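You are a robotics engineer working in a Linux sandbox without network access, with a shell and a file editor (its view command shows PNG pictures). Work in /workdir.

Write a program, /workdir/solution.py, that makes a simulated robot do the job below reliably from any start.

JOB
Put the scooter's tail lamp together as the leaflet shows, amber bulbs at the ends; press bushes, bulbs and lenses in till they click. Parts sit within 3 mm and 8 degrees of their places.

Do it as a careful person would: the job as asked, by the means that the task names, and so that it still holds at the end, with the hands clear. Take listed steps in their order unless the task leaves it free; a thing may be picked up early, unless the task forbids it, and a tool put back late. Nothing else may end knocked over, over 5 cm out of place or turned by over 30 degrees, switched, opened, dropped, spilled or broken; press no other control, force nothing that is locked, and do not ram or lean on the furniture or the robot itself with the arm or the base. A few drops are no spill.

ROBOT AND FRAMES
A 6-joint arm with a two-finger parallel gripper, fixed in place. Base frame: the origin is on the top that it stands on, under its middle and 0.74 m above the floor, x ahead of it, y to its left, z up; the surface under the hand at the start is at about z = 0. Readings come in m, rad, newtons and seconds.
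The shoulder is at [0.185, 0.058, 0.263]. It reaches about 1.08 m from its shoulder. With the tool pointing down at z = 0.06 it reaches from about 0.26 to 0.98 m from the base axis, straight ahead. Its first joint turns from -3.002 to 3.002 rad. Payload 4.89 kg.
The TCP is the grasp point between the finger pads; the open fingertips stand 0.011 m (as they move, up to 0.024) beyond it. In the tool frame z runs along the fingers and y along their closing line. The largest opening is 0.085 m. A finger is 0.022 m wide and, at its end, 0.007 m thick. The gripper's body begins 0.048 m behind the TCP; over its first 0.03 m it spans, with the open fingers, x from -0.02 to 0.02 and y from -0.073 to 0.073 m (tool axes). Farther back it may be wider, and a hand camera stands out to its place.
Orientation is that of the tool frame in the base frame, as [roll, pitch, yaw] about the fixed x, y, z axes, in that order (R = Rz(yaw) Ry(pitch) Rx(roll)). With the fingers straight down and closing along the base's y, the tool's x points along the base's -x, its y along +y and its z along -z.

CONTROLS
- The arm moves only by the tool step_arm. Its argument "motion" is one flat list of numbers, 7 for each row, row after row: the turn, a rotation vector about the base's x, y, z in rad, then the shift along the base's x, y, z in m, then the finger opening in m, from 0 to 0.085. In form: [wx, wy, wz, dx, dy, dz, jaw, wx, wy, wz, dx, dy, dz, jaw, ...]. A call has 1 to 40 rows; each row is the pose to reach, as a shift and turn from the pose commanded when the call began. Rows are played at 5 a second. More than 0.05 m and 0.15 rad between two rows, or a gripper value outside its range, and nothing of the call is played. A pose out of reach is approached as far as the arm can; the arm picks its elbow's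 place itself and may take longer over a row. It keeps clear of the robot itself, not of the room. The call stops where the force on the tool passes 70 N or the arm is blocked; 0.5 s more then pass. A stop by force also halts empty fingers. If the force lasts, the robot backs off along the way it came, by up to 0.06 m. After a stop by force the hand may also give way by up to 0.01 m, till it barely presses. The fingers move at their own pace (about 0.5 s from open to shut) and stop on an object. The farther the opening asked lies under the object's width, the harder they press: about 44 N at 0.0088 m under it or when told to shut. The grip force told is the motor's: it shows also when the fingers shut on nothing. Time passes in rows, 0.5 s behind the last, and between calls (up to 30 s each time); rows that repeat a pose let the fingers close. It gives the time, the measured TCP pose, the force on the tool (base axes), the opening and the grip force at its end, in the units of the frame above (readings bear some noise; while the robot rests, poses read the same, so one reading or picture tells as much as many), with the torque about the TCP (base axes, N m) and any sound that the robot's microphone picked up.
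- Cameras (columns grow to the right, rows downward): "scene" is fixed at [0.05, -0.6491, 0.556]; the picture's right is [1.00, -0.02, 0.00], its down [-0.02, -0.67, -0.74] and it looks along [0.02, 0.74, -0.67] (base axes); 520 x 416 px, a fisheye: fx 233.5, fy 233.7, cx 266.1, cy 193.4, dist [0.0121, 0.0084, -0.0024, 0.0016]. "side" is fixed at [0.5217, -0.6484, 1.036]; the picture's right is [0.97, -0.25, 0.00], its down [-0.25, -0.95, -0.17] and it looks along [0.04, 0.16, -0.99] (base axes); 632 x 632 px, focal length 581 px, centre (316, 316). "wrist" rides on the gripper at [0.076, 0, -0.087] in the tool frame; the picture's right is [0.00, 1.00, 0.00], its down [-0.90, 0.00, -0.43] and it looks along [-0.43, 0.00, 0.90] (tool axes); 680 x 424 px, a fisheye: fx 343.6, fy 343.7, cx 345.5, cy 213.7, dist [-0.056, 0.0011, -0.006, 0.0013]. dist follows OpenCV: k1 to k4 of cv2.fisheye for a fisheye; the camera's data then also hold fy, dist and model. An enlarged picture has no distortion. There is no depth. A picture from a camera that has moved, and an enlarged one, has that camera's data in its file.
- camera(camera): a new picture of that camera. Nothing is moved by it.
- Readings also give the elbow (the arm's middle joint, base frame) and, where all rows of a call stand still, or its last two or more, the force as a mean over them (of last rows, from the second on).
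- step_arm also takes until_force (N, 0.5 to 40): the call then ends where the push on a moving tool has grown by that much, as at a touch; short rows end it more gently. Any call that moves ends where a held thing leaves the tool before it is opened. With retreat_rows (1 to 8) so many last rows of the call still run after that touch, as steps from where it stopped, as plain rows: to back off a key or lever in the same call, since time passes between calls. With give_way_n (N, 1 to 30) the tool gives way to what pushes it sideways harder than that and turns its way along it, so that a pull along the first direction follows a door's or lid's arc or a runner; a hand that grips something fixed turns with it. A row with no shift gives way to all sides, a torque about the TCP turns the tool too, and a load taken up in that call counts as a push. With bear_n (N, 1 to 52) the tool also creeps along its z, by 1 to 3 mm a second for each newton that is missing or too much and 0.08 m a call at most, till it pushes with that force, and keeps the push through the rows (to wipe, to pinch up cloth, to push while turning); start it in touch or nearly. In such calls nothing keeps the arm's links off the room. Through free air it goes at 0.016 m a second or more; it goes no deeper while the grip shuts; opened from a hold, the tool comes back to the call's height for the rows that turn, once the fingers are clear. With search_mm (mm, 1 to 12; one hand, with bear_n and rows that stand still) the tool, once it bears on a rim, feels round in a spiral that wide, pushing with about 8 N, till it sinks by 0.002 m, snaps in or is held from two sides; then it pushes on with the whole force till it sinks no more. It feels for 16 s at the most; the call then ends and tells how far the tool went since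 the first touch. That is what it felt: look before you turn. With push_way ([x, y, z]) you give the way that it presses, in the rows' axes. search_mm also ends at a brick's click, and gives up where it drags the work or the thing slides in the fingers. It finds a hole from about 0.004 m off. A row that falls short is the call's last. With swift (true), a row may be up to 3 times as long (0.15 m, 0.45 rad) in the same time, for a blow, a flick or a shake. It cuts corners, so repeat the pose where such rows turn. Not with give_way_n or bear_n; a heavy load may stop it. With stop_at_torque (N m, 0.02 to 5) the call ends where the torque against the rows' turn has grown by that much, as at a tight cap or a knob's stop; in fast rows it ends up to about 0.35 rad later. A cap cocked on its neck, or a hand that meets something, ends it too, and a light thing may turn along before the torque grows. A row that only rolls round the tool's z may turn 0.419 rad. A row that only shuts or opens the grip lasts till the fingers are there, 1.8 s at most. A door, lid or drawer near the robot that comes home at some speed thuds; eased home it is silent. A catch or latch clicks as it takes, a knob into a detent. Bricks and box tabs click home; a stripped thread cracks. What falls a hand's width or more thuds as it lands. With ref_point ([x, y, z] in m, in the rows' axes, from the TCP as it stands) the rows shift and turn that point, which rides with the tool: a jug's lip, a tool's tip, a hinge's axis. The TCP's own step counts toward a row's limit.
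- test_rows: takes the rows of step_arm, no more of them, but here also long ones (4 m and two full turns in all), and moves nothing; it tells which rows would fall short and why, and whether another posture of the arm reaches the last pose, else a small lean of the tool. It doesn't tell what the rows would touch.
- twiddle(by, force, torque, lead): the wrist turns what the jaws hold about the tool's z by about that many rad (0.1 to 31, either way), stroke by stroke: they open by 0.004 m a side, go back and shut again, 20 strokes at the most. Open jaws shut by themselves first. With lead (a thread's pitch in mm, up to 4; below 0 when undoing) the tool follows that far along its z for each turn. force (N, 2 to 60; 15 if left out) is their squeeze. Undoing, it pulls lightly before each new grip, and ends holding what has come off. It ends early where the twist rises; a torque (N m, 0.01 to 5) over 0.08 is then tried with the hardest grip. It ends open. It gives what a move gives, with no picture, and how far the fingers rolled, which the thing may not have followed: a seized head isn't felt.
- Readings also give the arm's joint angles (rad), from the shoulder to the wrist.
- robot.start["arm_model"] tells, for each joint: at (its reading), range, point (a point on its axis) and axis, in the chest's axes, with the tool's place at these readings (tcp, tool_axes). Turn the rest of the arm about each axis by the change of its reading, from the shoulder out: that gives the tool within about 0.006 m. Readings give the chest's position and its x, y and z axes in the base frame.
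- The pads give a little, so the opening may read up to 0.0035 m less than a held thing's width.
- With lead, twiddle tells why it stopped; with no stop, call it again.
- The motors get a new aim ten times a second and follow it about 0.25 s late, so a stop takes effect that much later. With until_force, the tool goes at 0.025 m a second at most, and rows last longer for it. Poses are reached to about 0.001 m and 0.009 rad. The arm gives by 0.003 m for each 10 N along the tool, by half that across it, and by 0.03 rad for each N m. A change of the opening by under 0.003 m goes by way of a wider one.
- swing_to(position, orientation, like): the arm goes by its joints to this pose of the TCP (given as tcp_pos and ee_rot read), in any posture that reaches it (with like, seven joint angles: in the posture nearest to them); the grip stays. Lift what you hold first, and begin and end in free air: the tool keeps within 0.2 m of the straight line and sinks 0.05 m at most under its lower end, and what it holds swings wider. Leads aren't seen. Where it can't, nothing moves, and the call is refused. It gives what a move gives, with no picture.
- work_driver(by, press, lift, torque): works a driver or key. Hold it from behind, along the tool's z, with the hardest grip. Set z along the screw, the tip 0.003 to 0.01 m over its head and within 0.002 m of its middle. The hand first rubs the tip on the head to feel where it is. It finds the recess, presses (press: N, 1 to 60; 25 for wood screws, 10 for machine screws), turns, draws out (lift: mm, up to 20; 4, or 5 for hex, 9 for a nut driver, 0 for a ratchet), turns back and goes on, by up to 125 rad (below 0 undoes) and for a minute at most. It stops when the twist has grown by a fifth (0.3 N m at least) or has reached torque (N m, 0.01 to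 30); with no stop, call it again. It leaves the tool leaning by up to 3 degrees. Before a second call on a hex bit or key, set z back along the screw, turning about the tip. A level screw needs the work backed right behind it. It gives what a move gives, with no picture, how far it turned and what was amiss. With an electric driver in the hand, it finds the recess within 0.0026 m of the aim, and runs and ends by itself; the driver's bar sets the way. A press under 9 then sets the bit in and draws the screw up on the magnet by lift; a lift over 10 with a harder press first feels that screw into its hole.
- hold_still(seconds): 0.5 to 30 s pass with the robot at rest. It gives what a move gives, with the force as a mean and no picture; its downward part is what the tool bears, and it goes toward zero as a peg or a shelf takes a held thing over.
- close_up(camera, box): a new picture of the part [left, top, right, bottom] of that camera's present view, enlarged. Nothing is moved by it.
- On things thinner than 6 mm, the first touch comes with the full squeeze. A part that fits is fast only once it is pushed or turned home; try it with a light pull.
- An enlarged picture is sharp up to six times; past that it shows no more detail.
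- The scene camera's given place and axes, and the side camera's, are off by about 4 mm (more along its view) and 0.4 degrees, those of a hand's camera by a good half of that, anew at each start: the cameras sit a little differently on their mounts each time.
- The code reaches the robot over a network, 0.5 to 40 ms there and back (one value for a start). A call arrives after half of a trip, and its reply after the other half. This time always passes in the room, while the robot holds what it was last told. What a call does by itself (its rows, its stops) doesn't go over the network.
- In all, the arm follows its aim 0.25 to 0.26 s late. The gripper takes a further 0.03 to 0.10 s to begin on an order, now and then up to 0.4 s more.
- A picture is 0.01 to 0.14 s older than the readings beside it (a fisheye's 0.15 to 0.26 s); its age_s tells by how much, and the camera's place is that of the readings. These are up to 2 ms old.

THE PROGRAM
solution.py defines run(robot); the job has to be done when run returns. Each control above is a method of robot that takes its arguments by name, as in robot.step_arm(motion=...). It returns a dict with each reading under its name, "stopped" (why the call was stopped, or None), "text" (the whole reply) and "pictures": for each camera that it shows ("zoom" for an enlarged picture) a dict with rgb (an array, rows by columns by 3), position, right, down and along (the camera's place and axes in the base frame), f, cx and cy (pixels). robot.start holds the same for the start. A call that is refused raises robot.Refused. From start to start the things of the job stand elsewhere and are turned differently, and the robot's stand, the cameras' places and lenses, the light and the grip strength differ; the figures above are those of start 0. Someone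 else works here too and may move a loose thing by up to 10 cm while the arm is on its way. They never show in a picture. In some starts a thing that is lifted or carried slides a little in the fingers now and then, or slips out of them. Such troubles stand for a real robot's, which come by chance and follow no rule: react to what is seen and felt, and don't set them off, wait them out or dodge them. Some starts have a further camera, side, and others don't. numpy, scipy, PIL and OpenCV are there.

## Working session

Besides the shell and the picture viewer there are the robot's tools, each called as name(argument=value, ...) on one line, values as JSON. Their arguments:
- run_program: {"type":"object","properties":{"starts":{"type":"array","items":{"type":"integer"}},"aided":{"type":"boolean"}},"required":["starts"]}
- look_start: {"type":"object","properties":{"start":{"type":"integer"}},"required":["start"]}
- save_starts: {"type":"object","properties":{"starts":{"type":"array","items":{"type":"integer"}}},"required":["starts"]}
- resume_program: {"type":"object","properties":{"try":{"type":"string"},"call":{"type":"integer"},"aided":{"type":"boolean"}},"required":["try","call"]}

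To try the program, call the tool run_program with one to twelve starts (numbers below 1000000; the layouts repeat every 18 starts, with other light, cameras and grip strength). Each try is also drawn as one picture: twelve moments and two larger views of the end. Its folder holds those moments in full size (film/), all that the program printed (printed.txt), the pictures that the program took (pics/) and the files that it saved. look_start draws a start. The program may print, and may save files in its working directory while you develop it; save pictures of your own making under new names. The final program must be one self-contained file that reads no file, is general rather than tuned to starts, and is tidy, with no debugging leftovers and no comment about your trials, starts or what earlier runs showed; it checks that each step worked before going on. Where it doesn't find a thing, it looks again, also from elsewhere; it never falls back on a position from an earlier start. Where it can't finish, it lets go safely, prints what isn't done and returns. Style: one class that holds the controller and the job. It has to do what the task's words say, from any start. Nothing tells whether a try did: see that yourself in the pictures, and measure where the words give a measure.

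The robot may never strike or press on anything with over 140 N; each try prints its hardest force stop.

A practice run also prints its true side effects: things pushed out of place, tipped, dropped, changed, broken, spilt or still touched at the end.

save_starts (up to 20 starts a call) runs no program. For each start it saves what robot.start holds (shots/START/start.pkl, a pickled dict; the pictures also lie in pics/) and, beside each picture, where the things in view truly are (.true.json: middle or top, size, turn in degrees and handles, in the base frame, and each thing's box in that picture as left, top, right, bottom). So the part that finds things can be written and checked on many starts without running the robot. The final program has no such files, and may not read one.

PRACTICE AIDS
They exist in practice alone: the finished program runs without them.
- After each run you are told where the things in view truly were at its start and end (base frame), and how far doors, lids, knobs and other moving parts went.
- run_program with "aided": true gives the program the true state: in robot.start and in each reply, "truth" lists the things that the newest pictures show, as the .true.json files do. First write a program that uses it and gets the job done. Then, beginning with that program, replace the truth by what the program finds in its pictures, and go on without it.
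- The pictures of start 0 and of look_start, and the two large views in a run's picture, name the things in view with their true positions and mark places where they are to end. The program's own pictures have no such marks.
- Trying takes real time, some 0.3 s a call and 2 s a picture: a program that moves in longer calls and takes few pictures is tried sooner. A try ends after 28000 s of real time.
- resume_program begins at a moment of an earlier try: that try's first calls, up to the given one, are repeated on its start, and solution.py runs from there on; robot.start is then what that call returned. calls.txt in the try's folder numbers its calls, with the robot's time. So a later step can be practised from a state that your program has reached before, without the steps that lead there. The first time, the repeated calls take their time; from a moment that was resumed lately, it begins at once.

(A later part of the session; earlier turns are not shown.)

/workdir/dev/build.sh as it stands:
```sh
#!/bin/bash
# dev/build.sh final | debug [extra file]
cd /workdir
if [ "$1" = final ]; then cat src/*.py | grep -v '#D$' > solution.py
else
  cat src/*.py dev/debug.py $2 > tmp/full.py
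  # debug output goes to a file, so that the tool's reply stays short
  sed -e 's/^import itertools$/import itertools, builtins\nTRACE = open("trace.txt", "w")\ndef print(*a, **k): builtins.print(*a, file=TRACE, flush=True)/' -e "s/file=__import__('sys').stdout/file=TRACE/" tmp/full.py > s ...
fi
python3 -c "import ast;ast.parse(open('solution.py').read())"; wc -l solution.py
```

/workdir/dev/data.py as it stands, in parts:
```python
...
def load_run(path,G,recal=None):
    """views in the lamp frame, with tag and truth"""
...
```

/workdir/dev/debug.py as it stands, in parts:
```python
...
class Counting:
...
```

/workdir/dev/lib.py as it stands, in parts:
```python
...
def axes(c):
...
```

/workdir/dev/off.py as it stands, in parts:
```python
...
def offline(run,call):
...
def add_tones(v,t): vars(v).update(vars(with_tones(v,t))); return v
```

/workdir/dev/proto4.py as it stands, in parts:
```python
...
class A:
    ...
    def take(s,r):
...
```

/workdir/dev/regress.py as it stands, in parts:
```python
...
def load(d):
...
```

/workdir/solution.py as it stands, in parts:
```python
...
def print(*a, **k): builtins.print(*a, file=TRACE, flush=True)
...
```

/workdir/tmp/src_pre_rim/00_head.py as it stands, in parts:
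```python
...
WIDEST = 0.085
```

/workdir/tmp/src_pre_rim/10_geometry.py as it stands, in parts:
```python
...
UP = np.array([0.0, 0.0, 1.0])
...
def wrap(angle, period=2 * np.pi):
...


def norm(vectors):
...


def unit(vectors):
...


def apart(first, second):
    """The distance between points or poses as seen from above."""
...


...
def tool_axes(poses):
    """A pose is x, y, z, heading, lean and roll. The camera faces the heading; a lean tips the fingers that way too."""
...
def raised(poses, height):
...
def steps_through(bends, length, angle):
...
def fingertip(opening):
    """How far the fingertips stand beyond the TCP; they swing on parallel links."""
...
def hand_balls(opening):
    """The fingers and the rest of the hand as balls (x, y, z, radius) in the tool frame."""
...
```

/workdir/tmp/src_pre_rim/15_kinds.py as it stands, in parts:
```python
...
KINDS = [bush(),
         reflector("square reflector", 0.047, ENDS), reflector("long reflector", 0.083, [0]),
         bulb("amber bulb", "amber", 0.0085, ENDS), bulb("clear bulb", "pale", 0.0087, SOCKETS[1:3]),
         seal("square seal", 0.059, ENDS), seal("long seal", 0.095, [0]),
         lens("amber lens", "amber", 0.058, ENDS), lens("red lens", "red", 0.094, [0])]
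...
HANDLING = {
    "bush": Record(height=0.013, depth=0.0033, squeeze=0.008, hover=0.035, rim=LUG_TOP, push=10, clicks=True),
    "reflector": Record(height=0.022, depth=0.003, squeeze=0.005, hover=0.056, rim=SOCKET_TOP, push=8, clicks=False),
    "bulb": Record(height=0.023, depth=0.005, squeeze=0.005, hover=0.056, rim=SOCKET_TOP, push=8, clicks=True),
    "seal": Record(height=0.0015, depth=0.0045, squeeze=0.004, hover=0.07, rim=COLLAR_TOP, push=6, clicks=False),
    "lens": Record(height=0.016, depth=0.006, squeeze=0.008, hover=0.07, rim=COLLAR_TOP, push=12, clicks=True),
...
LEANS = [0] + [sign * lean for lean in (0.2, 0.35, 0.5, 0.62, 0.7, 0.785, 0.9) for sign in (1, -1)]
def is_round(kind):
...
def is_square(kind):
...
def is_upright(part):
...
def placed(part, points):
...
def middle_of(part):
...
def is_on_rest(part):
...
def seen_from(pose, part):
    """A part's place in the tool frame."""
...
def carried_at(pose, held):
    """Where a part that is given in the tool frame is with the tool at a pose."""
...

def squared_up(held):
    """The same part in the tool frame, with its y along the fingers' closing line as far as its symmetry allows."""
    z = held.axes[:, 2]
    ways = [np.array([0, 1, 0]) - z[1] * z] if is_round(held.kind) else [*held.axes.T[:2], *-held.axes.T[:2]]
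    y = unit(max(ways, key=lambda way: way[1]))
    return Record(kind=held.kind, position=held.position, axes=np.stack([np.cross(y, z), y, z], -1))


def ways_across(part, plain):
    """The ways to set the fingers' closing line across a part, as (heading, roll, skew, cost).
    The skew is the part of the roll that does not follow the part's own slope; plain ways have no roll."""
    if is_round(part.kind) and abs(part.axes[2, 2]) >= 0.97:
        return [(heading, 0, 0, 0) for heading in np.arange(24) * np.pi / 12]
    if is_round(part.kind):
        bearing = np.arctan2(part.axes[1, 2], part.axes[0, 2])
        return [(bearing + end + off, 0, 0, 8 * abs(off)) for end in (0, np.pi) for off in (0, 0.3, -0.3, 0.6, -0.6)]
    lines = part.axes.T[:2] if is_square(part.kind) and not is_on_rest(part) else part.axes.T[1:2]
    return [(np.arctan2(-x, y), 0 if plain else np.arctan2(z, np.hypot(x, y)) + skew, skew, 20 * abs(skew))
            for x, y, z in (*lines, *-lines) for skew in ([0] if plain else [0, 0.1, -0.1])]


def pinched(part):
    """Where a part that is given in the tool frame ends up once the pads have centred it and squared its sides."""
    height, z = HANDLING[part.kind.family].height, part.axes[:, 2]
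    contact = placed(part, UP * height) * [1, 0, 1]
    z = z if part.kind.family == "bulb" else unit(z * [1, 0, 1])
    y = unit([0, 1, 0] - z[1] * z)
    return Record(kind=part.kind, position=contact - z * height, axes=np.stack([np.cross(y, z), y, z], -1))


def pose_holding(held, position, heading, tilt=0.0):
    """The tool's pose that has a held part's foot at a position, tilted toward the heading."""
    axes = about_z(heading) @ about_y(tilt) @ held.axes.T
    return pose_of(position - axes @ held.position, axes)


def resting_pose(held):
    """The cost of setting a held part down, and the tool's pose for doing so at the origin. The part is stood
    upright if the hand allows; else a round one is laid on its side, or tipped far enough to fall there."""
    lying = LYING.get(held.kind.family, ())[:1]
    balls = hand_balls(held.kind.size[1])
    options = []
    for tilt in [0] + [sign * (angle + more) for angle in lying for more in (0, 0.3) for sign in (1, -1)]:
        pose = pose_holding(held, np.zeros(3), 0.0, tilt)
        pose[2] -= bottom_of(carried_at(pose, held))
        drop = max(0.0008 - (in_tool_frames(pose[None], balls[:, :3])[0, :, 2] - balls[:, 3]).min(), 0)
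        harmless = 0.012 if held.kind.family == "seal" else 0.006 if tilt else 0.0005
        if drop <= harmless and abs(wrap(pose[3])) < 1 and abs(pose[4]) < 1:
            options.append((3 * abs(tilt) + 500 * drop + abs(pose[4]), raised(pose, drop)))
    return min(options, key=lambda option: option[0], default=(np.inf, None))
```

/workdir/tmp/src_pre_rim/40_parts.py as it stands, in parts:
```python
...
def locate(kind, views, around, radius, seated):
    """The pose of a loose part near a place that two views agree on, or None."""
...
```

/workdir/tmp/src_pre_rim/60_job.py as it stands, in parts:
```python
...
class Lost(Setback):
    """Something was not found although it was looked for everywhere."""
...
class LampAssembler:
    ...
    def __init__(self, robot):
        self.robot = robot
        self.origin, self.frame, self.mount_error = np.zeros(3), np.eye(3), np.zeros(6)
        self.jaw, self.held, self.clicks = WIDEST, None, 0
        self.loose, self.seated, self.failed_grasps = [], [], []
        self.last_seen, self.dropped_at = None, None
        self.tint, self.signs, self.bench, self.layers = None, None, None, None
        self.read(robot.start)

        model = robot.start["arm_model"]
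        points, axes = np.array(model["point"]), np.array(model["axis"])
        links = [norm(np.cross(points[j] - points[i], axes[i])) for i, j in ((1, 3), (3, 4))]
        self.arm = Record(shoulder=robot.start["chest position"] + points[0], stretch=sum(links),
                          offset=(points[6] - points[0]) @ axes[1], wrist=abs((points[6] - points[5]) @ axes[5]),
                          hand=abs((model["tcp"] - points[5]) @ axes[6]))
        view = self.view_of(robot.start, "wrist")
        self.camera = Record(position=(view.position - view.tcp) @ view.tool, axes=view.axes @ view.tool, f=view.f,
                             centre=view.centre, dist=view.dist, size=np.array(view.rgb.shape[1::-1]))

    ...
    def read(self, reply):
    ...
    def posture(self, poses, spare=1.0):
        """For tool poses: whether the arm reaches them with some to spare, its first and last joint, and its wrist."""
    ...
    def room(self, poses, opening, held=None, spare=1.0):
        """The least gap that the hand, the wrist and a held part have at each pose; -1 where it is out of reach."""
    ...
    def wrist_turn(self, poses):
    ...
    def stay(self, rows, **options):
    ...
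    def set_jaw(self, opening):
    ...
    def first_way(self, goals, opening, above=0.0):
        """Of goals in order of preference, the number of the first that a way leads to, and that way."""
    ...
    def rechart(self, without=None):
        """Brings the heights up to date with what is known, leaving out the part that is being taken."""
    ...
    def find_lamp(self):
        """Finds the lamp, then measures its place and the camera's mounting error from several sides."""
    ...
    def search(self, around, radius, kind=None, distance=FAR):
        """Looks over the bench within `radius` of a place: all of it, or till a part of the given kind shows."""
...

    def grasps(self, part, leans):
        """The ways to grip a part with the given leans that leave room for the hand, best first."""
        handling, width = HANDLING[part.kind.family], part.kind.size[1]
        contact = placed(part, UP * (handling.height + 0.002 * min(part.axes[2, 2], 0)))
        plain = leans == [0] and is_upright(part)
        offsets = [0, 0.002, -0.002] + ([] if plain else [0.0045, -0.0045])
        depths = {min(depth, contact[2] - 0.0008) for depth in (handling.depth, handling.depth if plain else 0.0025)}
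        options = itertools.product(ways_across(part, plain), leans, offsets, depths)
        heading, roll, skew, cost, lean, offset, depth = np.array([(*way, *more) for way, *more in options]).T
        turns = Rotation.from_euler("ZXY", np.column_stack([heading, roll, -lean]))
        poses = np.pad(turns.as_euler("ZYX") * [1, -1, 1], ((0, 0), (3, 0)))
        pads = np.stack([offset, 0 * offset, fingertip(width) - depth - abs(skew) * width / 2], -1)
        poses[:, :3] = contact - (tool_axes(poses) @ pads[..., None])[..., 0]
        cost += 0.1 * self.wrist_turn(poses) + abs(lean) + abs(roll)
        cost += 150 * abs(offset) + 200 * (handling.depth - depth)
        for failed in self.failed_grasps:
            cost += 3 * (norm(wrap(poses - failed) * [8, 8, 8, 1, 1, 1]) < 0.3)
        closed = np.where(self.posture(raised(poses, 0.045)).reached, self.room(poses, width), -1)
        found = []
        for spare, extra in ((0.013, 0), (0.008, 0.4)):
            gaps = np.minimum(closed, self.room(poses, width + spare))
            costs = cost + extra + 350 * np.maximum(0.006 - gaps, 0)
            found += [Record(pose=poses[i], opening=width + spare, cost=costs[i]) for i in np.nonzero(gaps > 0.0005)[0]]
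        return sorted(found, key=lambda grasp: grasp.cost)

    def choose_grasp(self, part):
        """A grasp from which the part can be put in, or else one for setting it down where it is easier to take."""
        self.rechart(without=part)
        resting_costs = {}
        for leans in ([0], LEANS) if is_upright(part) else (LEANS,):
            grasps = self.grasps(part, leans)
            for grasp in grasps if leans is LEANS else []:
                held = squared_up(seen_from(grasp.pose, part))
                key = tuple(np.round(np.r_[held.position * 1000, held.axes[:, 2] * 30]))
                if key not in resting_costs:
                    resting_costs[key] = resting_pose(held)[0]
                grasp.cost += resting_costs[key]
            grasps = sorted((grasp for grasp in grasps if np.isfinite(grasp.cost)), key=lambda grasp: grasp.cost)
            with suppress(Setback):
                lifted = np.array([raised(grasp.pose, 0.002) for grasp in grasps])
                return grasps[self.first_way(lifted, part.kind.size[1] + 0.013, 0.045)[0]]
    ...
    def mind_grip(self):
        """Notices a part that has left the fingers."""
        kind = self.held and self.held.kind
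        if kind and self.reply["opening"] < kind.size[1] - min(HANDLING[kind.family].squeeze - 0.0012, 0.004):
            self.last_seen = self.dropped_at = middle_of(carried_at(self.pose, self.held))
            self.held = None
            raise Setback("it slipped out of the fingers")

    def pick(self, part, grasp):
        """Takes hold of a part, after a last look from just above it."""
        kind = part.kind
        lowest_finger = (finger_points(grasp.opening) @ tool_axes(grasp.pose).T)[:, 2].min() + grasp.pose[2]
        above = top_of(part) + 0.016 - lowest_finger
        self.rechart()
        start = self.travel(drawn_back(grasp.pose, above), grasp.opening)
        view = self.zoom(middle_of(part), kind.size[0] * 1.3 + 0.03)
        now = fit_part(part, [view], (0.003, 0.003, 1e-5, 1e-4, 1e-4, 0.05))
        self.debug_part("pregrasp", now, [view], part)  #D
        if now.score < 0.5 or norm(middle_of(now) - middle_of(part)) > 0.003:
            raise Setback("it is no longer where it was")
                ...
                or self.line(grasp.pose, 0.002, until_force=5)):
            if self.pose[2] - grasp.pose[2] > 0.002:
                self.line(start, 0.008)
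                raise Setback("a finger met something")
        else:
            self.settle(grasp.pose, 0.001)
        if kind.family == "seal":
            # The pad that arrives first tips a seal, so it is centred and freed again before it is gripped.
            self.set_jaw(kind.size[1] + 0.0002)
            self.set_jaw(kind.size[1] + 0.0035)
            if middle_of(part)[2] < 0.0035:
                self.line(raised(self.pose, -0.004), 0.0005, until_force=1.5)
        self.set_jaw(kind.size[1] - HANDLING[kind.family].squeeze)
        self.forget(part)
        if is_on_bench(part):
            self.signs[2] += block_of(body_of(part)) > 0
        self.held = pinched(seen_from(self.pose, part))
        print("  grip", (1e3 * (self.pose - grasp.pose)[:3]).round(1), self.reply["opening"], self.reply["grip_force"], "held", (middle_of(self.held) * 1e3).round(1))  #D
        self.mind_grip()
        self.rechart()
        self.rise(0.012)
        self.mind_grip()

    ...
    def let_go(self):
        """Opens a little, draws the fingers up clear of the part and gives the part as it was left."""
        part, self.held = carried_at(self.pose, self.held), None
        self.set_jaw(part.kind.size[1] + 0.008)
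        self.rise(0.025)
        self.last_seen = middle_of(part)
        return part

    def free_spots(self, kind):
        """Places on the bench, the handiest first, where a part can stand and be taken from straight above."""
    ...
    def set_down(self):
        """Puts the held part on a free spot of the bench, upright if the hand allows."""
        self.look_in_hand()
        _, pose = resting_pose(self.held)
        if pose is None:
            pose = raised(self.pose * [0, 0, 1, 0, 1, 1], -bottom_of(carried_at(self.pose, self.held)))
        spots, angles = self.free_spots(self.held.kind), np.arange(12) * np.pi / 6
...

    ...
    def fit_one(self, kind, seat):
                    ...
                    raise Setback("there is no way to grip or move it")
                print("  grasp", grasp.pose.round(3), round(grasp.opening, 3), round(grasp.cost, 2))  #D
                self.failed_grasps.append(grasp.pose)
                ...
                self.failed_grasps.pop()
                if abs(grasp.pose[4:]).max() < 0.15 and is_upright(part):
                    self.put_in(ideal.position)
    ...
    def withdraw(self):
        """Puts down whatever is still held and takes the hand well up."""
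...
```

View /workdir/tmp/a.png

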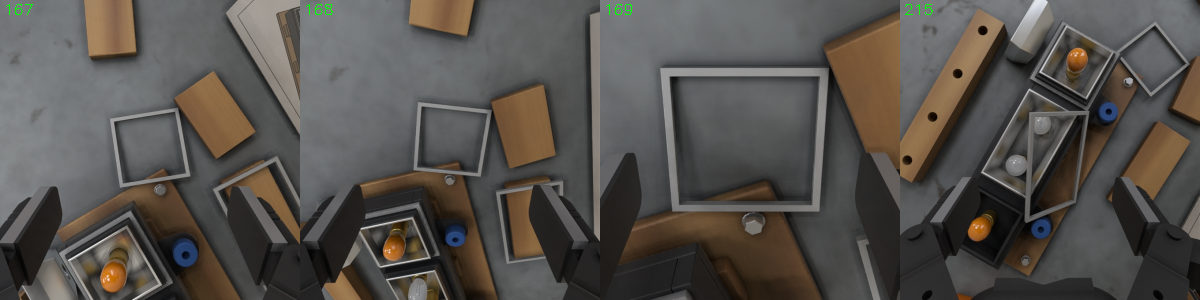

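```bash
cd /workdir && python3 - <<'E'
import re
def sub(path, old, new, n=1):
    s=open(path).read(); assert s.count(old)==n, (old, s.count(old)); open(path,'w').write(s.replace(old,new))
K='src/15_kinds.py'; J='src/60_job.py'
sub(K,'''    ways = [np.array([0, 1, 0]) - z[1] * z] if is_round(held.kind) else [*held.axes.T[:2], *-held.axes.T[:2]]
''','''    ways = [np.array([0, 1, 0]) - z[1] * z] if is_round(held.kind) else [*held.axes.T[:2], *-held.axes.T[:2]]
''')
sub(K,'''def pinched(part):
    """Where a part that is given in the tool frame ends up once the pads have centred it and squared its sides."""
    height, z = HANDLING[part.kind.family].height, part.axes[:, 2]
    contact = placed(part, UP * height) * [1, 0, 1]
''','''def pinched(part, span):
    """Where a part that is given in the tool frame ends up once the pads have closed on a span of it."""
    height, z = HANDLING[part.kind.family].height, part.axes[:, 2]
    contact = placed(part, UP * height)
    contact[1] = np.copysign((part.kind.size[1] - span) / 2, contact[1])
''')
sub(K,'def resting_pose(held):','def resting_pose(held, span):')
sub(K,'balls = hand_balls(held.kind.size[1])','balls = hand_balls(span)')
sub(J,'''        self.jaw, self.held, self.clicks = WIDEST, None, 0
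''','''        self.jaw, self.held, self.span, self.clicks = WIDEST, None, None, 0
''')
sub(J,'''    def grasps(self, part, leans):
        """The ways to grip a part with the given leans that leave room for the hand, best first."""
        handling, width = HANDLING[part.kind.family], part.kind.size[1]
        contact = placed(part, UP * (handling.height + 0.002 * min(part.axes[2, 2], 0)))
        plain = leans == [0] and is_upright(part)
        offsets = [0, 0.002, -0.002] + ([] if plain else [0.0045, -0.0045])
        depths = {min(depth, contact[2] - 0.0008) for depth in (handling.depth, handling.depth if plain else 0.0025)}
        options = itertools.product(ways_across(part, plain), leans, offsets, depths)
        heading, roll, skew, cost, lean, offset, depth = np.array([(*way, *more) for way, *more in options]).T
        turns = Rotation.from_euler("ZXY", np.column_stack([heading, roll, -lean]))
        poses = np.pad(turns.as_euler("ZYX") * [1, -1, 1], ((0, 0), (3, 0)))
        pads = np.stack([offset, 0 * offset, fingertip(width) - depth - abs(skew) * width / 2], -1)
        poses[:, :3] = contact - (tool_axes(poses) @ pads[..., None])[..., 0]
        cost += 0.1 * self.wrist_turn(poses) + abs(lean) + abs(roll)
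        cost += 150 * abs(offset) + 200 * (handling.depth - depth)
        for failed in self.failed_grasps:
            cost += 3 * (norm(wrap(poses - failed) * [8, 8, 8, 1, 1, 1]) < 0.3)
        closed = np.where(self.posture(raised(poses, 0.045)).reached, self.room(poses, width), -1)
        found = []
        for spare, extra in ((0.013, 0), (0.008, 0.4)):
            gaps = np.minimum(closed, self.room(poses, width + spare))
            costs = cost + extra + 350 * np.maximum(0.006 - gaps, 0)
            found += [Record(pose=poses[i], opening=width + spare, cost=costs[i]) for i in np.nonzero(gaps > 0.0005)[0]]
        return sorted(found, key=lambda grasp: grasp.cost)

    def choose_grasp(self, part):
        """A grasp from which the part can be put in, or else one for setting it down where it is easier to take."""
        self.rechart(without=part)
        resting_costs = {}
        for leans in ([0], LEANS) if is_upright(part) else (LEANS,):
            grasps = self.grasps(part, leans)
            for grasp in grasps if leans is LEANS else []:
                held = squared_up(seen_from(grasp.pose, part))
                key = tuple(np.round(np.r_[held.position * 1000, held.axes[:, 2] * 30]))
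                if key not in resting_costs:
                    resting_costs[key] = resting_pose(held)[0]
                grasp.cost += resting_costs[key]
            grasps = sorted((grasp for grasp in grasps if np.isfinite(grasp.cost)), key=lambda grasp: grasp.cost)
            with suppress(Setback):
                lifted = np.array([raised(grasp.pose, 0.002) for grasp in grasps])
                return grasps[self.first_way(lifted, part.kind.size[1] + 0.013, 0.045)[0]]
        return None
''','''    def grasps(self, part, leans, span):
        """The ways to grip a part with the given leans that leave room for the hand.
        The pads take a span of it: its whole width, or one side of its rim."""
        handling, aside = HANDLING[part.kind.family], (part.kind.size[1] - span) / 2
        middle = placed(part, UP * (handling.height + 0.002 * min(part.axes[2, 2], 0)))
        plain = leans == [0] and is_upright(part)
        offsets = [0, 0.002, -0.002] + ([] if plain else [0.0045, -0.0045]) + ([0.01, -0.01] if aside else [])
        depths = {handling.depth, handling.depth if plain else 0.0 if aside else 0.0025}
        options = itertools.product(ways_across(part, plain), leans, offsets, depths, {aside, -aside})
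        heading, roll, skew, cost, lean, offset, depth, side = np.array([(*way, *more) for way, *more in options]).T
        contact = middle + Rotation.from_euler("ZX", np.c_[heading, roll - skew]).apply(np.outer(side, [0, 1, 0]))
        depth = np.minimum(depth, contact[:, 2] - 0.0008)
        turns = Rotation.from_euler("ZXY", np.c_[heading, roll, -lean])
        poses = np.pad(turns.as_euler("ZYX") * [1, -1, 1], ((0, 0), (3, 0)))
        pads = np.c_[offset, 0 * offset, fingertip(span) - depth - abs(skew) * span / 2]
        poses[:, :3] = contact - (tool_axes(poses) @ pads[..., None])[..., 0]
        cost += 0.1 * self.wrist_turn(poses) + abs(lean) + abs(roll)
        cost += 150 * abs(offset) + 200 * (handling.depth - depth) + 2 * (aside > 0)
        for failed in self.failed_grasps:
            cost += 3 * (norm(wrap(poses - failed) * [8, 8, 8, 1, 1, 1]) < 0.3)
        closed = np.where(self.posture(raised(poses, 0.045)).reached, self.room(poses, span), -1)
        found = []
        for spare, extra in ((0.013, 0), (0.008, 0.4)):
            gaps = np.minimum(closed, self.room(poses, span + spare))
            costs = cost + extra + 350 * np.maximum(0.006 - gaps, 0)
            found += [Record(pose=poses[i], span=span, opening=span + spare, cost=costs[i])
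                      for i in np.nonzero(gaps > 0.0005)[0]]
        return found

    def choose_grasp(self, part):
        """A grasp from which the part can be put in, or else one for setting it down where it is easier to take."""
        self.rechart(without=part)
        width, resting_costs = part.kind.size[1], {}
        for leans in ([0], LEANS) if is_upright(part) and len(self.failed_grasps) < 3 else (LEANS,):
            grasps = self.grasps(part, leans, width)
            if part.kind.line and leans is LEANS:
                grasps += self.grasps(part, leans, 2 * part.kind.line)
            for grasp in grasps if leans is LEANS else []:
                held = squared_up(seen_from(grasp.pose, part))
                key = tuple(np.round(np.r_[held.position * 1000, held.axes[:, 2] * 30]))
                if key not in resting_costs:
                    resting_costs[key] = resting_pose(held, grasp.span)[0]
                grasp.cost += resting_costs[key]
            grasps = sorted((grasp for grasp in grasps if np.isfinite(grasp.cost)), key=lambda grasp: grasp.cost)
            with suppress(Setback):
                lifted = np.array([raised(grasp.pose, 0.002) for grasp in grasps])
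                return grasps[self.first_way(lifted, width + 0.013, 0.045)[0]]
        return None
''')
sub(J,'''        if kind and self.reply["opening"] < kind.size[1] - min(''','''        if kind and self.reply["opening"] < self.span - min(''')
sub(J,'''        kind = part.kind
        lowest_finger''','''        kind, self.span = part.kind, grasp.span
        lowest_finger''')
sub(J,'''            self.set_jaw(kind.size[1] + 0.0002)
            self.set_jaw(kind.size[1] + 0.0035)
            if middle_of(part)[2] < 0.0035:
''','''            self.set_jaw(self.span + 0.0002)
            self.set_jaw(self.span + 0.0035)
            if middle_of(part)[2] < 0.0035 or self.span < kind.size[1]:
''')
sub(J,'self.set_jaw(kind.size[1] - HANDLING[kind.family].squeeze)','self.set_jaw(self.span - HANDLING[kind.family].squeeze)')
sub(J,'pinched(seen_from(self.pose, part))','pinched(seen_from(self.pose, part), self.span)')
sub(J,'self.set_jaw(part.kind.size[1] + 0.008)','self.set_jaw(self.span + 0.008)')
sub(J,'resting_pose(self.held)','resting_pose(self.held, self.span)')
sub(J,'if abs(grasp.pose[4:]).max() < 0.15 and is_upright(part):','if abs(grasp.pose[4:]).max() < 0.15 and is_upright(part) and grasp.span == kind.size[1]:')
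E
grep -n "size\[1\]" src/60_job.py; sed -n 1,40p dev/t7.py; grep -n "pinched\|resting_pose\|grasps(" dev/*.py | head
```

```text
327:            reach = 0.4 * sum(max(thing.kind.size[1], 0.022) for thing in (part, other))
430:        handling, aside = HANDLING[part.kind.family], (part.kind.size[1] - span) / 2
459:        width, resting_costs = part.kind.size[1], {}
508:            if middle_of(part)[2] < 0.0035 or self.span < kind.size[1]:
711:        start = self.touch_top(part, part.kind.size[1] - 0.0045, 2)
772:                if abs(grasp.pose[4:]).max() < 0.15 and is_upright(part) and grasp.span == kind.size[1]:
import sys; sys.path.insert(0,'dev')
from t3 import *
KN={k.name:k for k in KINDS}
def got(r,ns=None):
    V,L=load_run('runs/'+r,G)
    for i,v in enumerate(V): v.n=i; v.held=L['log'][i]['held']
    return V,L
def held_views(r,fam):
    V,L=got(r)
    return [add_tones(v,L['tint']) for v in V if v.held and KN[v.held[0]].family in fam]
def expected(v):
    k=KN[v.held[0]]; return Record(kind=k,position=v.tcp+v.tool@v.held[1],axes=v.tool@v.held[2])
def true_of(v,part):
    ts=[t for t in v.truth if NAMES.get(t['name']) is part.kind]
    return min(ts,key=lambda t:np.linalg.norm(t['p']-middle_of(part)))
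if __name__=='__main__':
  I=[]
  for r in ('016_start12','016_start10','015_start19','016_start6','015_start18','016_start5'):
    for v in held_views(r,('seal',)):
        e=expected(v); t=true_of(v,e); T=v.tool
        fits=[]
        for roll in (0,.08,-.08):
            g=moved(e,np.r_[T@[0,0,-abs(roll)*.03],T@[roll,0,0]])
            fits.append(fit_part(g,[v],(0.003,0.0005,0.003,0.08,0.1,0.01),T))
        f=max(fits,key=lambda f:f.score)
        print(r,v.n,'true',(t['p']-middle_of(e))@T*1e3,t['tilt'],t['foot_top_z'],'fit',(middle_of(f)-middle_of(e))@T*1e3,np.degrees(turn_between(e.axes,f.axes)@T),np.array([f.score for f in fits]))
        if t['tilt']>=4 or len(I)<1: I.append(draw(v,f,400))
  save('tmp/a.png',grid(I[:6],3))
dev/mem.py:23:step('grasps',lambda:job.grasps(part,LEANS))
dev/t12.py:8:    held=squared_up(seen_from(g.pose,p)); c,pose=resting_pose(held)
dev/t14.py:8:    for leans in ([0],LEANS): print([(g.pose.round(2).tolist(),round(float(g.gap),4),round(float(g.cost),2)) for g in job.grasps(p,leans)[:2]])
```

```bash
cd /workdir && python3 - <<'E'
def sub(path, old, new, n=1):
    s=open(path).read(); assert s.count(old)==n, (old, s.count(old)); open(path,'w').write(s.replace(old,new))
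J='src/60_job.py'
sub(J,'''        """Notices a part that has left the fingers."""
        kind = self.held and self.held.kind
        if kind and self.reply["opening"] < self.span - min(HANDLING[kind.family].squeeze - 0.0012, 0.004):
''','''        """Notices a part that has left the fingers, unless they had only its thin rim."""
        kind = self.held and self.held.kind
        if kind and self.span == kind.size[1] > self.reply["opening"] + min(HANDLING[kind.family].squeeze - 0.0012, 0.004):
''')
E
sed -n 1,30p dev/t30.py; cat dev/t3.py | head -30; cat dev/lib.py 2>/dev/null | head -40; ls dev
```

```text
import sys,time; sys.path.insert(0,'dev')
from t7 import *
V,L=got('038_start78'); k=KN['square seal']; I=[]
true=(np.array([0.571,-0.213,0.019])-L['middle'])@about_z(L['yaw']); print('true',true*1e3)
vs=[add_tones(V[n],L['tint']) for n in (102,103,104,105)]
seated=[Record(kind=q,position=np.array(s),axes=np.eye(3)) for q in KINDS for s in q.seats][:10]
around=np.array([-.09,.03,.02])
for lift in (0,):
  t=time.time(); gs=spot_leaning(vs[0],k,around,.06,lift,seated); print(time.time()-t)
  for g in gs:
    fs=[fit_part(g,[vs[0],v],(0.005, 0.005, 0.005, .3,.3, 0.2)) for v in vs[1:]]
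    print(round(g.rough,2),middle_of(g)*1e3,g.axes[:,2],'|',middle_of(fs[1])*1e3,fs[1].axes[:,2],np.array([f.scores for f in fs]).ravel())
for v in vs[1:]:
    t=time.time(); p=locate(k,[vs[0],v],around,.06,seated); print(time.time()-t,p and (middle_of(p)*1e3,p.axes,p.scores))
    if p: I=[draw(v,p,300) for v in vs]
if I: save('tmp/a.png',grid(I,4))
import sys,time; sys.path.insert(0,'dev')
from data import *
G=source('00_head.py','10_geometry.py','15_kinds.py','20_camera.py','30_lamp.py','40_parts.py'); globals().update(G)
def add_tones(v,t): vars(v).update(vars(with_tones(v,t))); return v
np.set_printoptions(precision=2,suppress=True,linewidth=200)
NAMES=dict(zip(["blue mounting bush","square reflector","long reflector","amber flasher bulb","clear stop bulb","square grey seal","long grey seal","amber lens","red lens"],KINDS))
def draw(v,part,size=320,span=None):
    c=project(v,middle_of(part)); m=match_edges(v,part,.001); half=span or max(part.kind.size)*m.scale*.8
    k=size/(2*half); M=np.array([[k,0,size/2-k*(c[0]-.5)],[0,k,size/2-k*(c[1]-.5)]])
    im=cv2.warpAffine(v.rgb*(.7+.3*v.sight[...,None]),M,(size,size),flags=cv2.INTER_CUBIC).clip(0,255).astype(np.uint8)
    for u,w in zip(project(v,placed(part,m.points)),m.weights):
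        p=(u-c)*k+size/2; cv2.circle(im,(int(p[0]*8),int(p[1]*8)),8,(0,255,0) if w>.5 else (255,0,255),-1,cv2.LINE_AA,3)
    cv2.putText(im,'%.2f'%getattr(part,'score',0),(3,14),0,.5,(255,255,0),1)
    return im
def prepared(r):
    V,L=load_run(r,G); tint=bench_tint([v for v in V if v.tag=='scan'][-1],np.zeros(3))
    for v in V: add_tones(v,tint)
    return V,L
if __name__=='__main__':
  E={}; I={}
  for r in sorted(glob.glob('runs/01[3-5]_*')):
    V,L=prepared(r); ee=[]
    for v in V:
        if not v.tag.startswith('near'): continue
        k=NAMES[v.tag[5:]]; ts=[t for t in v.truth if t['name']==v.tag[5:] and t['tilt']<5]
        if not ts: continue
        t=min(ts,key=lambda t:np.linalg.norm(project(v,t['p'])-340))
        if np.linalg.norm(project(v,t['p'])-340)>150: continue
        z={'seal':.009}.get(k.family,0.007 if t['p'][2]>.02 else 0)-L['middle'][2]
        g=Record(kind=k,position=np.r_[t['p'][:2]+np.random.randn(2)*.0015,z],axes=about_z(t['a']+np.random.randn()*.04))
import json, numpy as np, cv2, pickle
from scipy.spatial.transform import Rotation as Rot
def load(path):
    c=json.load(open(path[:-4]+'.json')); c['rgb']=cv2.imread(path)[...,::-1].copy()
    for k in ('position','right','down','along'): c[k]=np.array(c[k],float)
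    return c
def axes(c):
    u,_,vt=np.linalg.svd(np.array([c['right'],c['down'],c['along']])); return u@vt
def proj(c,P):
    P=np.asarray(P,float); q=(P-c['position'])@axes(c).T
    if c.get('model')=='fisheye':
        r=np.hypot(q[...,0],q[...,1])+1e-12; t=np.arctan2(r,q[...,2]); k=c['dist']; t2=t*t
        s=t*(1+t2*(k[0]+t2*(k[1]+t2*(k[2]+t2*k[3]))))/r
    else: s=1/np.maximum(q[...,2],1e-6)
    return np.stack([c['f']*q[...,0]*s+c['cx'],c.get('fy',c['f'])*q[...,1]*s+c['cy']],-1)
def ray(c,uv):
    uv=np.asarray(uv,float); x=(uv[...,0]-c['cx'])/c['f']; y=(uv[...,1]-c['cy'])/c.get('fy',c['f'])
    if c.get('model')=='fisheye':
        td=np.hypot(x,y)+1e-12; t=td.copy(); k=c['dist']
        for _ in range(12):
            t2=t*t; t=td/(1+t2*(k[0]+t2*(k[1]+t2*(k[2]+t2*k[3]))))
        d=np.stack([x/td*np.sin(t),y/td*np.sin(t),np.cos(t)],-1)
    else:
        d=np.stack([x,y,np.ones_like(x)],-1); d/=np.linalg.norm(d,axis=-1,keepdims=True)
    return d@axes(c)
def onplane(c,uv,z):
    d=ray(c,uv); return c['position']+d*((z-c['position'][2])/d[...,2])[...,None]
def ortho(c,centre,yaw,w,h,res,z):
    u,v=np.meshgrid((np.arange(int(w/res))-w/res/2)*res,-(np.arange(int(h/res))-h/res/2)*res)
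    P=np.stack([centre[0]+u*np.cos(yaw)-v*np.sin(yaw),centre[1]+u*np.sin(yaw)+v*np.cos(yaw),np.full_like(u,z)],-1)
    uv=proj(c,P).astype(np.float32)-0.5
    return cv2.remap(c['rgb'],uv[...,0],uv[...,1],cv2.INTER_CUBIC)
def truth(s):
    T={}
    for c in ['scene','wrist','side']:
        try:
            for t in json.load(open(f'shots/{s}/pics/000_{c}.true.json'))['things']: T[(t['name'],tuple(t['centre']))]=t
        except FileNotFoundError: pass
    return list(T.values())
def save(p,rgb): cv2.imwrite(p,np.ascontiguousarray(rgb[...,::-1]))
base_explore.py
build.sh
cal3.npy
collect_run.py
cover.py
data.py
debug.py
dist.py
drop.py
drop2.py
drops.py
grips.py
hous0.json
hous0.py
lib.py
lint.py
meas1.py
meas2.py
meas3.py
mem.py
off.py
old.py
proto1.py
proto2.py
proto3.py
proto4.py
regress.py
res.sh
sheet.py
short.sh
t1.py
t10.py
t11.py
t12.py
t13.py
t14.py
t15.py
t16.py
t17.py
t18.py
t19.py
t2.py
t20.py
t21.py
t22.py
t23.py
t24.py
t25.py
t26.py
t27.py
t28.py
t29.py
t3.py
t30.py
t4.py
t5.py
t6.py
t7.py
t8.py
t9.py
tr.sh
x1.py
x2.py
x3.py
```

```bash
cd /workdir && cat > dev/t31.py <<'E'
import sys,time,os; sys.path.insert(0,'dev')
from off import *
import data
CASES=[(0,440,'long reflector',125,(-129,-56)),(3,477,'long reflector',141,(-133,-51)),(5,215,'square reflector',57,(-125,-72)),(1,723,'square seal',161,(4,68)),(2,608,'square seal',113,(7,52)),
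(7,724,'square seal',167,(-143,64)),(0,886,'long seal',205,(-7,89)),(1,841,'long seal',194,(-21,67)),(3,1004,'long seal',227,(-1,96)),(5,939,'long seal',195,(-2,69)),(6,866,'long seal',183,(7,86)),(7,1031,'long seal',219,(4,29))]
KN={k.name:k for k in KINDS}
known=pickle.load(open('tmp/cases.pkl','rb')) if os.path.exists('tmp/cases.pkl') else {}
for s,call,name,n,xy in CASES:
    run='039_start%d'%s; job=offline(run,call); k=KN[name]
    if (s,call) not in known:
        V,L=data.load_run('runs/'+run,globals()); vs=[add_tones(V[i],L['tint']) for i in (n,n+1)]
        p=locate(k,vs,np.r_[np.array(xy)/1e3,.018],.03,job.seated); known[s,call]=(p.position,p.axes); pickle.dump(known,open('tmp/cases.pkl','wb')); del V
    p=Record(kind=k,position=known[s,call][0],axes=known[s,call][1],score=2)
    import re
    first=re.search(r'\(call %d\)\n.*?grasp \[\s*(\S+)\s+(\S+)'%call,open('runs/%s/trace.txt'%run).read(),re.S); at=np.array([float(first[1]),float(first[2])])
    job.loose=[q for q in job.loose if apart(middle_of(q),at)>.02]+[p]
    if s==7 and call==724: job.failed_grasps=[np.array([-0.143,0.064,0.02,-0.369,0,0]),np.array([-0.143,0.064,0.02,2.77,0,0])]*2
    t=time.time(); g=job.choose_grasp(p)
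    print(s,call,name,(middle_of(p)*1e3).round(),p.axes[:,2].round(2),'->',g and (g.pose.round(3),g.span,round(g.opening,4),round(g.cost,2)),'%.1fs'%(time.time()-t),len(job.free_spots(k)))
E
OMP_NUM_THREADS=1 timeout 550 python3 dev/t31.py
```

```text
0 440 long reflector [-129.  -56.   15.] [-0.12 -0.15  0.98] -> None 0.5s 32
3 477 long reflector [-134.  -51.   15.] [-0.15 -0.12  0.98] -> (array([-0.158, -0.066,  0.041, -0.878, -0.   ,  0.197]), 0.0016, 0.0146, np.float64(3.78)) 0.7s 41
5 215 square reflector [-125.  -72.   12.] [-0. -0.  1.] -> (array([-0.103, -0.076,  0.046,  1.419, -0.   , -0.   ]), 0.0016, 0.0146, np.float64(3.39)) 1.4s 73
1 723 square seal [ 4. 68.  7.] [-0.01  0.18  0.98] -> (array([ 0.032,  0.074,  0.031,  1.614, -0.2  ,  0.003]), 0.003, 0.016, np.float64(4.83)) 0.5s 71
2 608 square seal [ 7. 52. 20.] [0.01 0.63 0.78] -> (array([-0.021,  0.066,  0.04 ,  1.575, -0.62 ,  0.009]), 0.003, 0.016, np.float64(3.69)) 0.9s 110
7 724 square seal [-143.   64.    5.] [-0.1   0.04  0.99] -> (array([-0.158,  0.04 ,  0.028, -0.37 ,  0.2  ,  0.001]), 0.003, 0.016, np.float64(4.71)) 1.0s 43
0 886 long seal [-7. 89.  9.] [ 0.01 -0.01  1.  ] -> (array([-0.001,  0.062,  0.033,  0.213, -0.   ,  0.011]), 0.003, 0.016, np.float64(4.51)) 0.3s 34
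1 841 long seal [-21.  67.  22.] [0.12 0.51 0.85] -> (array([-0.03 ,  0.059,  0.057,  2.845, -0.17 ,  0.557]), 0.003, 0.016, np.float64(4.31)) 0.7s 48
3 1004 long seal [-1. 96. 10.] [-0.01 -0.02  1.  ] -> (array([-0.01 ,  0.069,  0.034, -0.305, -0.   ,  0.022]), 0.003, 0.016, np.float64(4.33)) 0.5s 56
5 939 long seal [-2. 69. 16.] [ 0.19 -0.05  0.98] -> None 0.4s 59
6 866 long seal [ 7. 86. 10.] [ 0.01 -0.02  1.  ] -> (array([ 0.006,  0.114,  0.035,  0.023, -0.   ,  0.016]), 0.003, 0.016, np.float64(3.1)) 0.5s 63
7 1031 long seal [ 4. 29. 38.] [-0.    0.63  0.78] -> (array([-0.008,  0.064,  0.041,  0.378, -0.417, -0.626]), 0.003, 0.016, np.float64(5.73)) 0.6s 26
```

```bash
cd /workdir && python3 - <<'E'
def sub(path, old, new, n=1):
    s=open(path).read(); assert s.count(old)==n, (old, s.count(old)); open(path,'w').write(s.replace(old,new))
K='src/15_kinds.py'; J='src/60_job.py'
s=open(K).read()
a=s.index('def squared_up(held)'); b=s.index('def pose_holding')
s=s[:a]+'''def squared_up(held):
    """The same part in the tool frame, with its y along the fingers' closing line as far as its symmetry allows."""
    z, lines = held.axes[:, 2], held.axes.T[0 if is_square(held.kind) else 1:2]
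    ways = [np.array([0, 1, 0]) - z[1] * z] if is_round(held.kind) else [*lines, *-lines]
    y = unit(max(ways, key=lambda way: way[1]))
    return Record(kind=held.kind, position=held.position, axes=np.stack([np.cross(y, z), y, z], -1))


def holds_on(part, span, plain):
    """The ways to set the pads across a span of a part (its whole width, or one side of its rim), as
    (x, y, z, heading, roll, skew, cost). The skew is the part of the roll that does not follow the part's own slope;
    plain ways have no roll."""
    kind = part.kind
    middle = placed(part, UP * (HANDLING[kind.family].height + 0.002 * min(part.axes[2, 2], 0)))
    if is_round(kind) and abs(part.axes[2, 2]) >= 0.97:
        return [(*middle, heading, 0, 0, 0) for heading in np.arange(24) * np.pi / 12]
    if is_round(kind):
        headings = np.arctan2(part.axes[1, 2], part.axes[0, 2]) + np.array([0, np.pi])
        return [(*middle, heading + off, 0, 0, 8 * abs(off)) for heading in headings for off in (0, 0.3, -0.3, 0.6, -0.6)]
    holds = []
    for axis in (0, 1) if span < kind.size[1] or (is_square(kind) and not is_on_rest(part)) else (1,):
        line, aside = part.axes[:, axis], (kind.size[axis] - span) / 2
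        holds += [(*middle + side * line, np.arctan2(-x, y), 0 if plain else np.arcsin(z) + skew, skew, 20 * abs(skew))
                  for x, y, z in (line, -line) for side in {aside, -aside} for skew in ([0] if plain else [0, 0.1, -0.1])]
    return holds


def pinched(part):
    """Where a part that is given in the tool frame ends up once the pads have centred it and squared its sides."""
    height, z = HANDLING[part.kind.family].height, part.axes[:, 2]
    contact = placed(part, UP * height) * [1, 0, 1]
    z = z if part.kind.family == "bulb" else unit(z * [1, 0, 1])
    y = unit([0, 1, 0] - z[1] * z)
    return Record(kind=part.kind, position=contact - z * height, axes=np.stack([np.cross(y, z), y, z], -1))


'''+s[b:]
open(K,'w').write(s)
sub(K,'if drop <= harmless and abs(wrap(pose[3])) < 1 and abs(pose[4]) < 1:','if drop <= harmless and tool_axes(pose)[2, 2] < -0.53:')
s=open(J).read()
a=s.index('    def grasps(self'); b=s.index('        for failed in self.failed_grasps')
s=s[:a]+'''    def grasps(self, part, leans, span):
        """The ways to grip a span of a part with the given leans that leave room for the hand."""
        handling = HANDLING[part.kind.family]
        plain, by_rim = leans == [0] and is_upright(part), span < part.kind.size[1]
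        offsets = [0, 0.002, -0.002] + ([] if plain else [0.0045, -0.0045]) + ([0.01, -0.01] if by_rim else [])
        depths = {handling.depth, handling.depth if plain else 0.0 if by_rim else 0.0025}
        options = itertools.product(holds_on(part, span, plain), leans, offsets, depths)
        *contact, heading, roll, skew, cost, lean, offset, depth = np.array([(*way, *more) for way, *more in options]).T
        depth = np.minimum(depth, contact[2] - 0.0008)
        turns = Rotation.from_euler("ZXY", np.column_stack([heading, roll, -lean]))
        poses = np.column_stack([*contact, turns.as_euler("ZYX") * [1, -1, 1]])
        pads = np.column_stack([offset, 0 * offset, fingertip(span) - depth - abs(skew) * span / 2])
        poses[:, :3] -= (tool_axes(poses) @ pads[..., None])[..., 0]
        cost += 0.1 * self.wrist_turn(poses) + abs(lean) + abs(roll) + 2 * by_rim
        cost += 150 * abs(offset) + 200 * (handling.depth - depth)
'''+s[b:]
open(J,'w').write(s)
sub(J,'''        self.held = pinched(seen_from(self.pose, part), self.span)
''','''        self.held = seen_from(self.pose, part) if by_rim else pinched(seen_from(self.pose, part))
''')
sub(J,'''        kind, self.span = part.kind, grasp.span
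''','''        kind, self.span, by_rim = part.kind, grasp.span, grasp.span < part.kind.size[1]
''')
sub(J,'if middle_of(part)[2] < 0.0035 or self.span < kind.size[1]:','if middle_of(part)[2] < 0.0035 or by_rim:')
sub(J,'''        """Notices a part that has left the fingers, unless they had only its thin rim."""
        kind = self.held and self.held.kind
        if kind and self.span == kind.size[1] > self.reply["opening"] + min(HANDLING[kind.family].squeeze - 0.0012, 0.004):
''','''        """Notices a part that has left the fingers, unless they had only its thin rim."""
        kind = self.held and self.span == self.held.kind.size[1] and self.held.kind
        if kind and self.reply["opening"] < self.span - min(HANDLING[kind.family].squeeze - 0.0012, 0.004):
''')
E
OMP_NUM_THREADS=1 timeout 550 python3 dev/t31.py
```

```text
0 440 long reflector [-129.  -56.   15.] [-0.12 -0.15  0.98] -> (array([-0.163, -0.033,  0.046,  0.92 , -0.   , -0.002]), 0.0016, 0.0146, np.float64(2.21)) 1.8s 32
3 477 long reflector [-134.  -51.   15.] [-0.15 -0.12  0.98] -> (array([-0.161, -0.021,  0.046,  0.692, -0.   , -0.005]), 0.0016, 0.0146, np.float64(2.25)) 1.8s 41
5 215 square reflector [-125.  -72.   12.] [-0. -0.  1.] -> (array([-0.103, -0.076,  0.046,  1.419, -0.   , -0.   ]), 0.0016, 0.0146, np.float64(3.39)) 1.6s 73
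1 723 square seal [ 4. 68.  7.] [-0.01  0.18  0.98] -> (array([ 0.032,  0.074,  0.031,  1.614, -0.2  ,  0.003]), 0.003, 0.016, np.float64(4.83)) 0.9s 71
2 608 square seal [ 7. 52. 20.] [0.01 0.63 0.78] -> (array([-0.021,  0.066,  0.04 ,  1.575, -0.62 ,  0.009]), 0.003, 0.016, np.float64(3.69)) 1.1s 110
7 724 square seal [-143.   64.    5.] [-0.1   0.04  0.99] -> (array([-0.158,  0.04 ,  0.028, -0.37 ,  0.2  ,  0.001]), 0.003, 0.016, np.float64(4.71)) 1.3s 43
0 886 long seal [-7. 89.  9.] [ 0.01 -0.01  1.  ] -> (array([ 0.038,  0.099,  0.033,  1.783, -0.   ,  0.005]), 0.003, 0.016, np.float64(2.96)) 1.0s 34
1 841 long seal [-21.  67.  22.] [0.12 0.51 0.85] -> (array([-0.062,  0.095,  0.04 ,  1.174, -0.499, -0.084]), 0.003, 0.016, np.float64(3.56)) 1.5s 48
3 1004 long seal [-1. 96. 10.] [-0.01 -0.02  1.  ] -> (array([-0.045,  0.11 ,  0.034,  1.265, -0.   , -0.001]), 0.003, 0.016, np.float64(3.01)) 1.4s 56
5 939 long seal [-2. 69. 16.] [ 0.19 -0.05  0.98] -> (array([-0.041,  0.077,  0.049,  1.418, -0.   ,  0.195]), 0.003, 0.016, np.float64(3.43)) 1.0s 59
6 866 long seal [ 7. 86. 10.] [ 0.01 -0.02  1.  ] -> (array([ 0.053,  0.088,  0.034,  1.594, -0.   ,  0.009]), 0.003, 0.016, np.float64(2.94)) 1.3s 63
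7 1031 long seal [ 4. 29. 38.] [-0.    0.63  0.78] -> (array([-0.008,  0.064,  0.041,  0.378, -0.417, -0.626]), 0.003, 0.016, np.float64(5.73)) 1.0s 26
```

```bash
cd /workdir && cat > dev/drop3.py <<'E'

import random, inspect
class Dropping(Debugged):
    def fit_one(self, kind, seat):
        self.dice = random.Random(hash((round(float(self.origin[0]), 3), round(float(self.origin[1]), 3), len(self.seated), KINDS.index(kind), SEED)))
        self.to_drop, self.finds = True, 0
        try: super().fit_one(kind, seat)
        except Setback as s:
            print('  GAVE UP', s); self.withdraw()
    def looks_for(self, kind):
        self.finds += 1
        if self.finds > 7: raise Lost('too many finds')
        yield from itertools.islice(super().looks_for(kind), 3)
    def play(self, poses, **options):
        if self.held and self.to_drop and inspect.stack()[1].function == 'travel' and inspect.stack()[2].function == 'put_in':
            self.to_drop = False
            poses = steps_through(np.vstack([self.pose, poses]), 0.02, 0.135)
            near = [i for i, p in enumerate(poses) if 0.045 < max(abs(p[0]) - 0.083, abs(p[1])) < 0.085]
            k = self.dice.choice(near) if near else self.dice.randrange(len(poses))
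            poses = poses[:k + 1]
            super().play(np.vstack([poses, poses[-1:]]))
            jaw = self.jaw; self.jaw = min(jaw + 0.016, WIDEST); self.stay(3); self.jaw = jaw; self.stay(3)
            print('  DROPPED', self.held.kind.name, 'at', (carried_at(self.pose, self.held).position * 1e3).round(), self.reply['opening'])
            return 'dropped'
        return super().play(poses, **options)
SEED = 2
def make(robot): return Dropping(Counting(robot))
def go(job):
    job.find_lamp(); job.search(np.zeros(3), 0.42)
    for kind, seat in [(kind, seat) for kind in KINDS for seat in kind.seats if kind.line]:
        print("==", kind.name, seat[0], job.reply["clock"]); job.fit_one(kind, seat)
    job.withdraw()
E
sed -i 's/print("  grasp", grasp.pose.round(3), round(grasp.opening, 3)/print("  grasp", "RIM" if grasp.span < 0.01 else "", grasp.pose.round(3), round(grasp.opening, 3)/' src/60_job.py; dev/build.sh debug dev/drop3.py; cat dev/drops.py
```

```text
1807 solution.py
import sys,glob,re,collections
for d in sorted(glob.glob('runs/'+sys.argv[1]+'_start*')):
    print('###',d[5:])
    T=open(d+'/trace.txt').read()
    for sec in T.split('\n== ')[1:]:
        if 'DROPPED' not in sec: continue
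        call=re.search(r'call (\d+)',sec)[1]
        after=sec.split('DROPPED')[1].split('\n'); head=after[0].split(' at '); at=[int(float(x)) for x in re.findall(r'-?\d+\.',head[1].split(']')[0])]
        ex=[l for l in after if 'examined' in l or 'seat [' in l]
        hit=next((i for i,l in enumerate(ex) if 'NONE' not in l),None)
        first=''
        if hit is not None:
            l=ex[hit]; b=re.findall(r'\[([^\]]*)\]',l); first='v%s %s sc%.2f err%.0f t%s'%(b[0].split(',')[0],[round(float(x)) for x in b[1].split()],min(map(float,b[3].split())),max(abs(float(x)) for x in b[-1].split()) if 'err' in l else -1,l.split('tilt')[-1].strip() if 'tilt' in l else '?')
        if hit!=0 and ex: first='miss%s '%(hit)+re.sub(r'\.0','',ex[0].split('NONE')[-1])[:70]+' '+first
        why=collections.Counter(re.sub(r'.*: (.*); trying again',r'\1',l)[:14] for l in after[2:] if 'trying again' in l and 'slipped' not in l)
        if 'drag' in sec: why['drag']=sec.count('  drag ')
        print('FAIL' if 'GAVE UP' in sec else 'ok  ',call,head[0].strip(),at,first,dict(why) or '')
    if 'Error' in T: print(T[T.index('Traceback'):][-500:])
```

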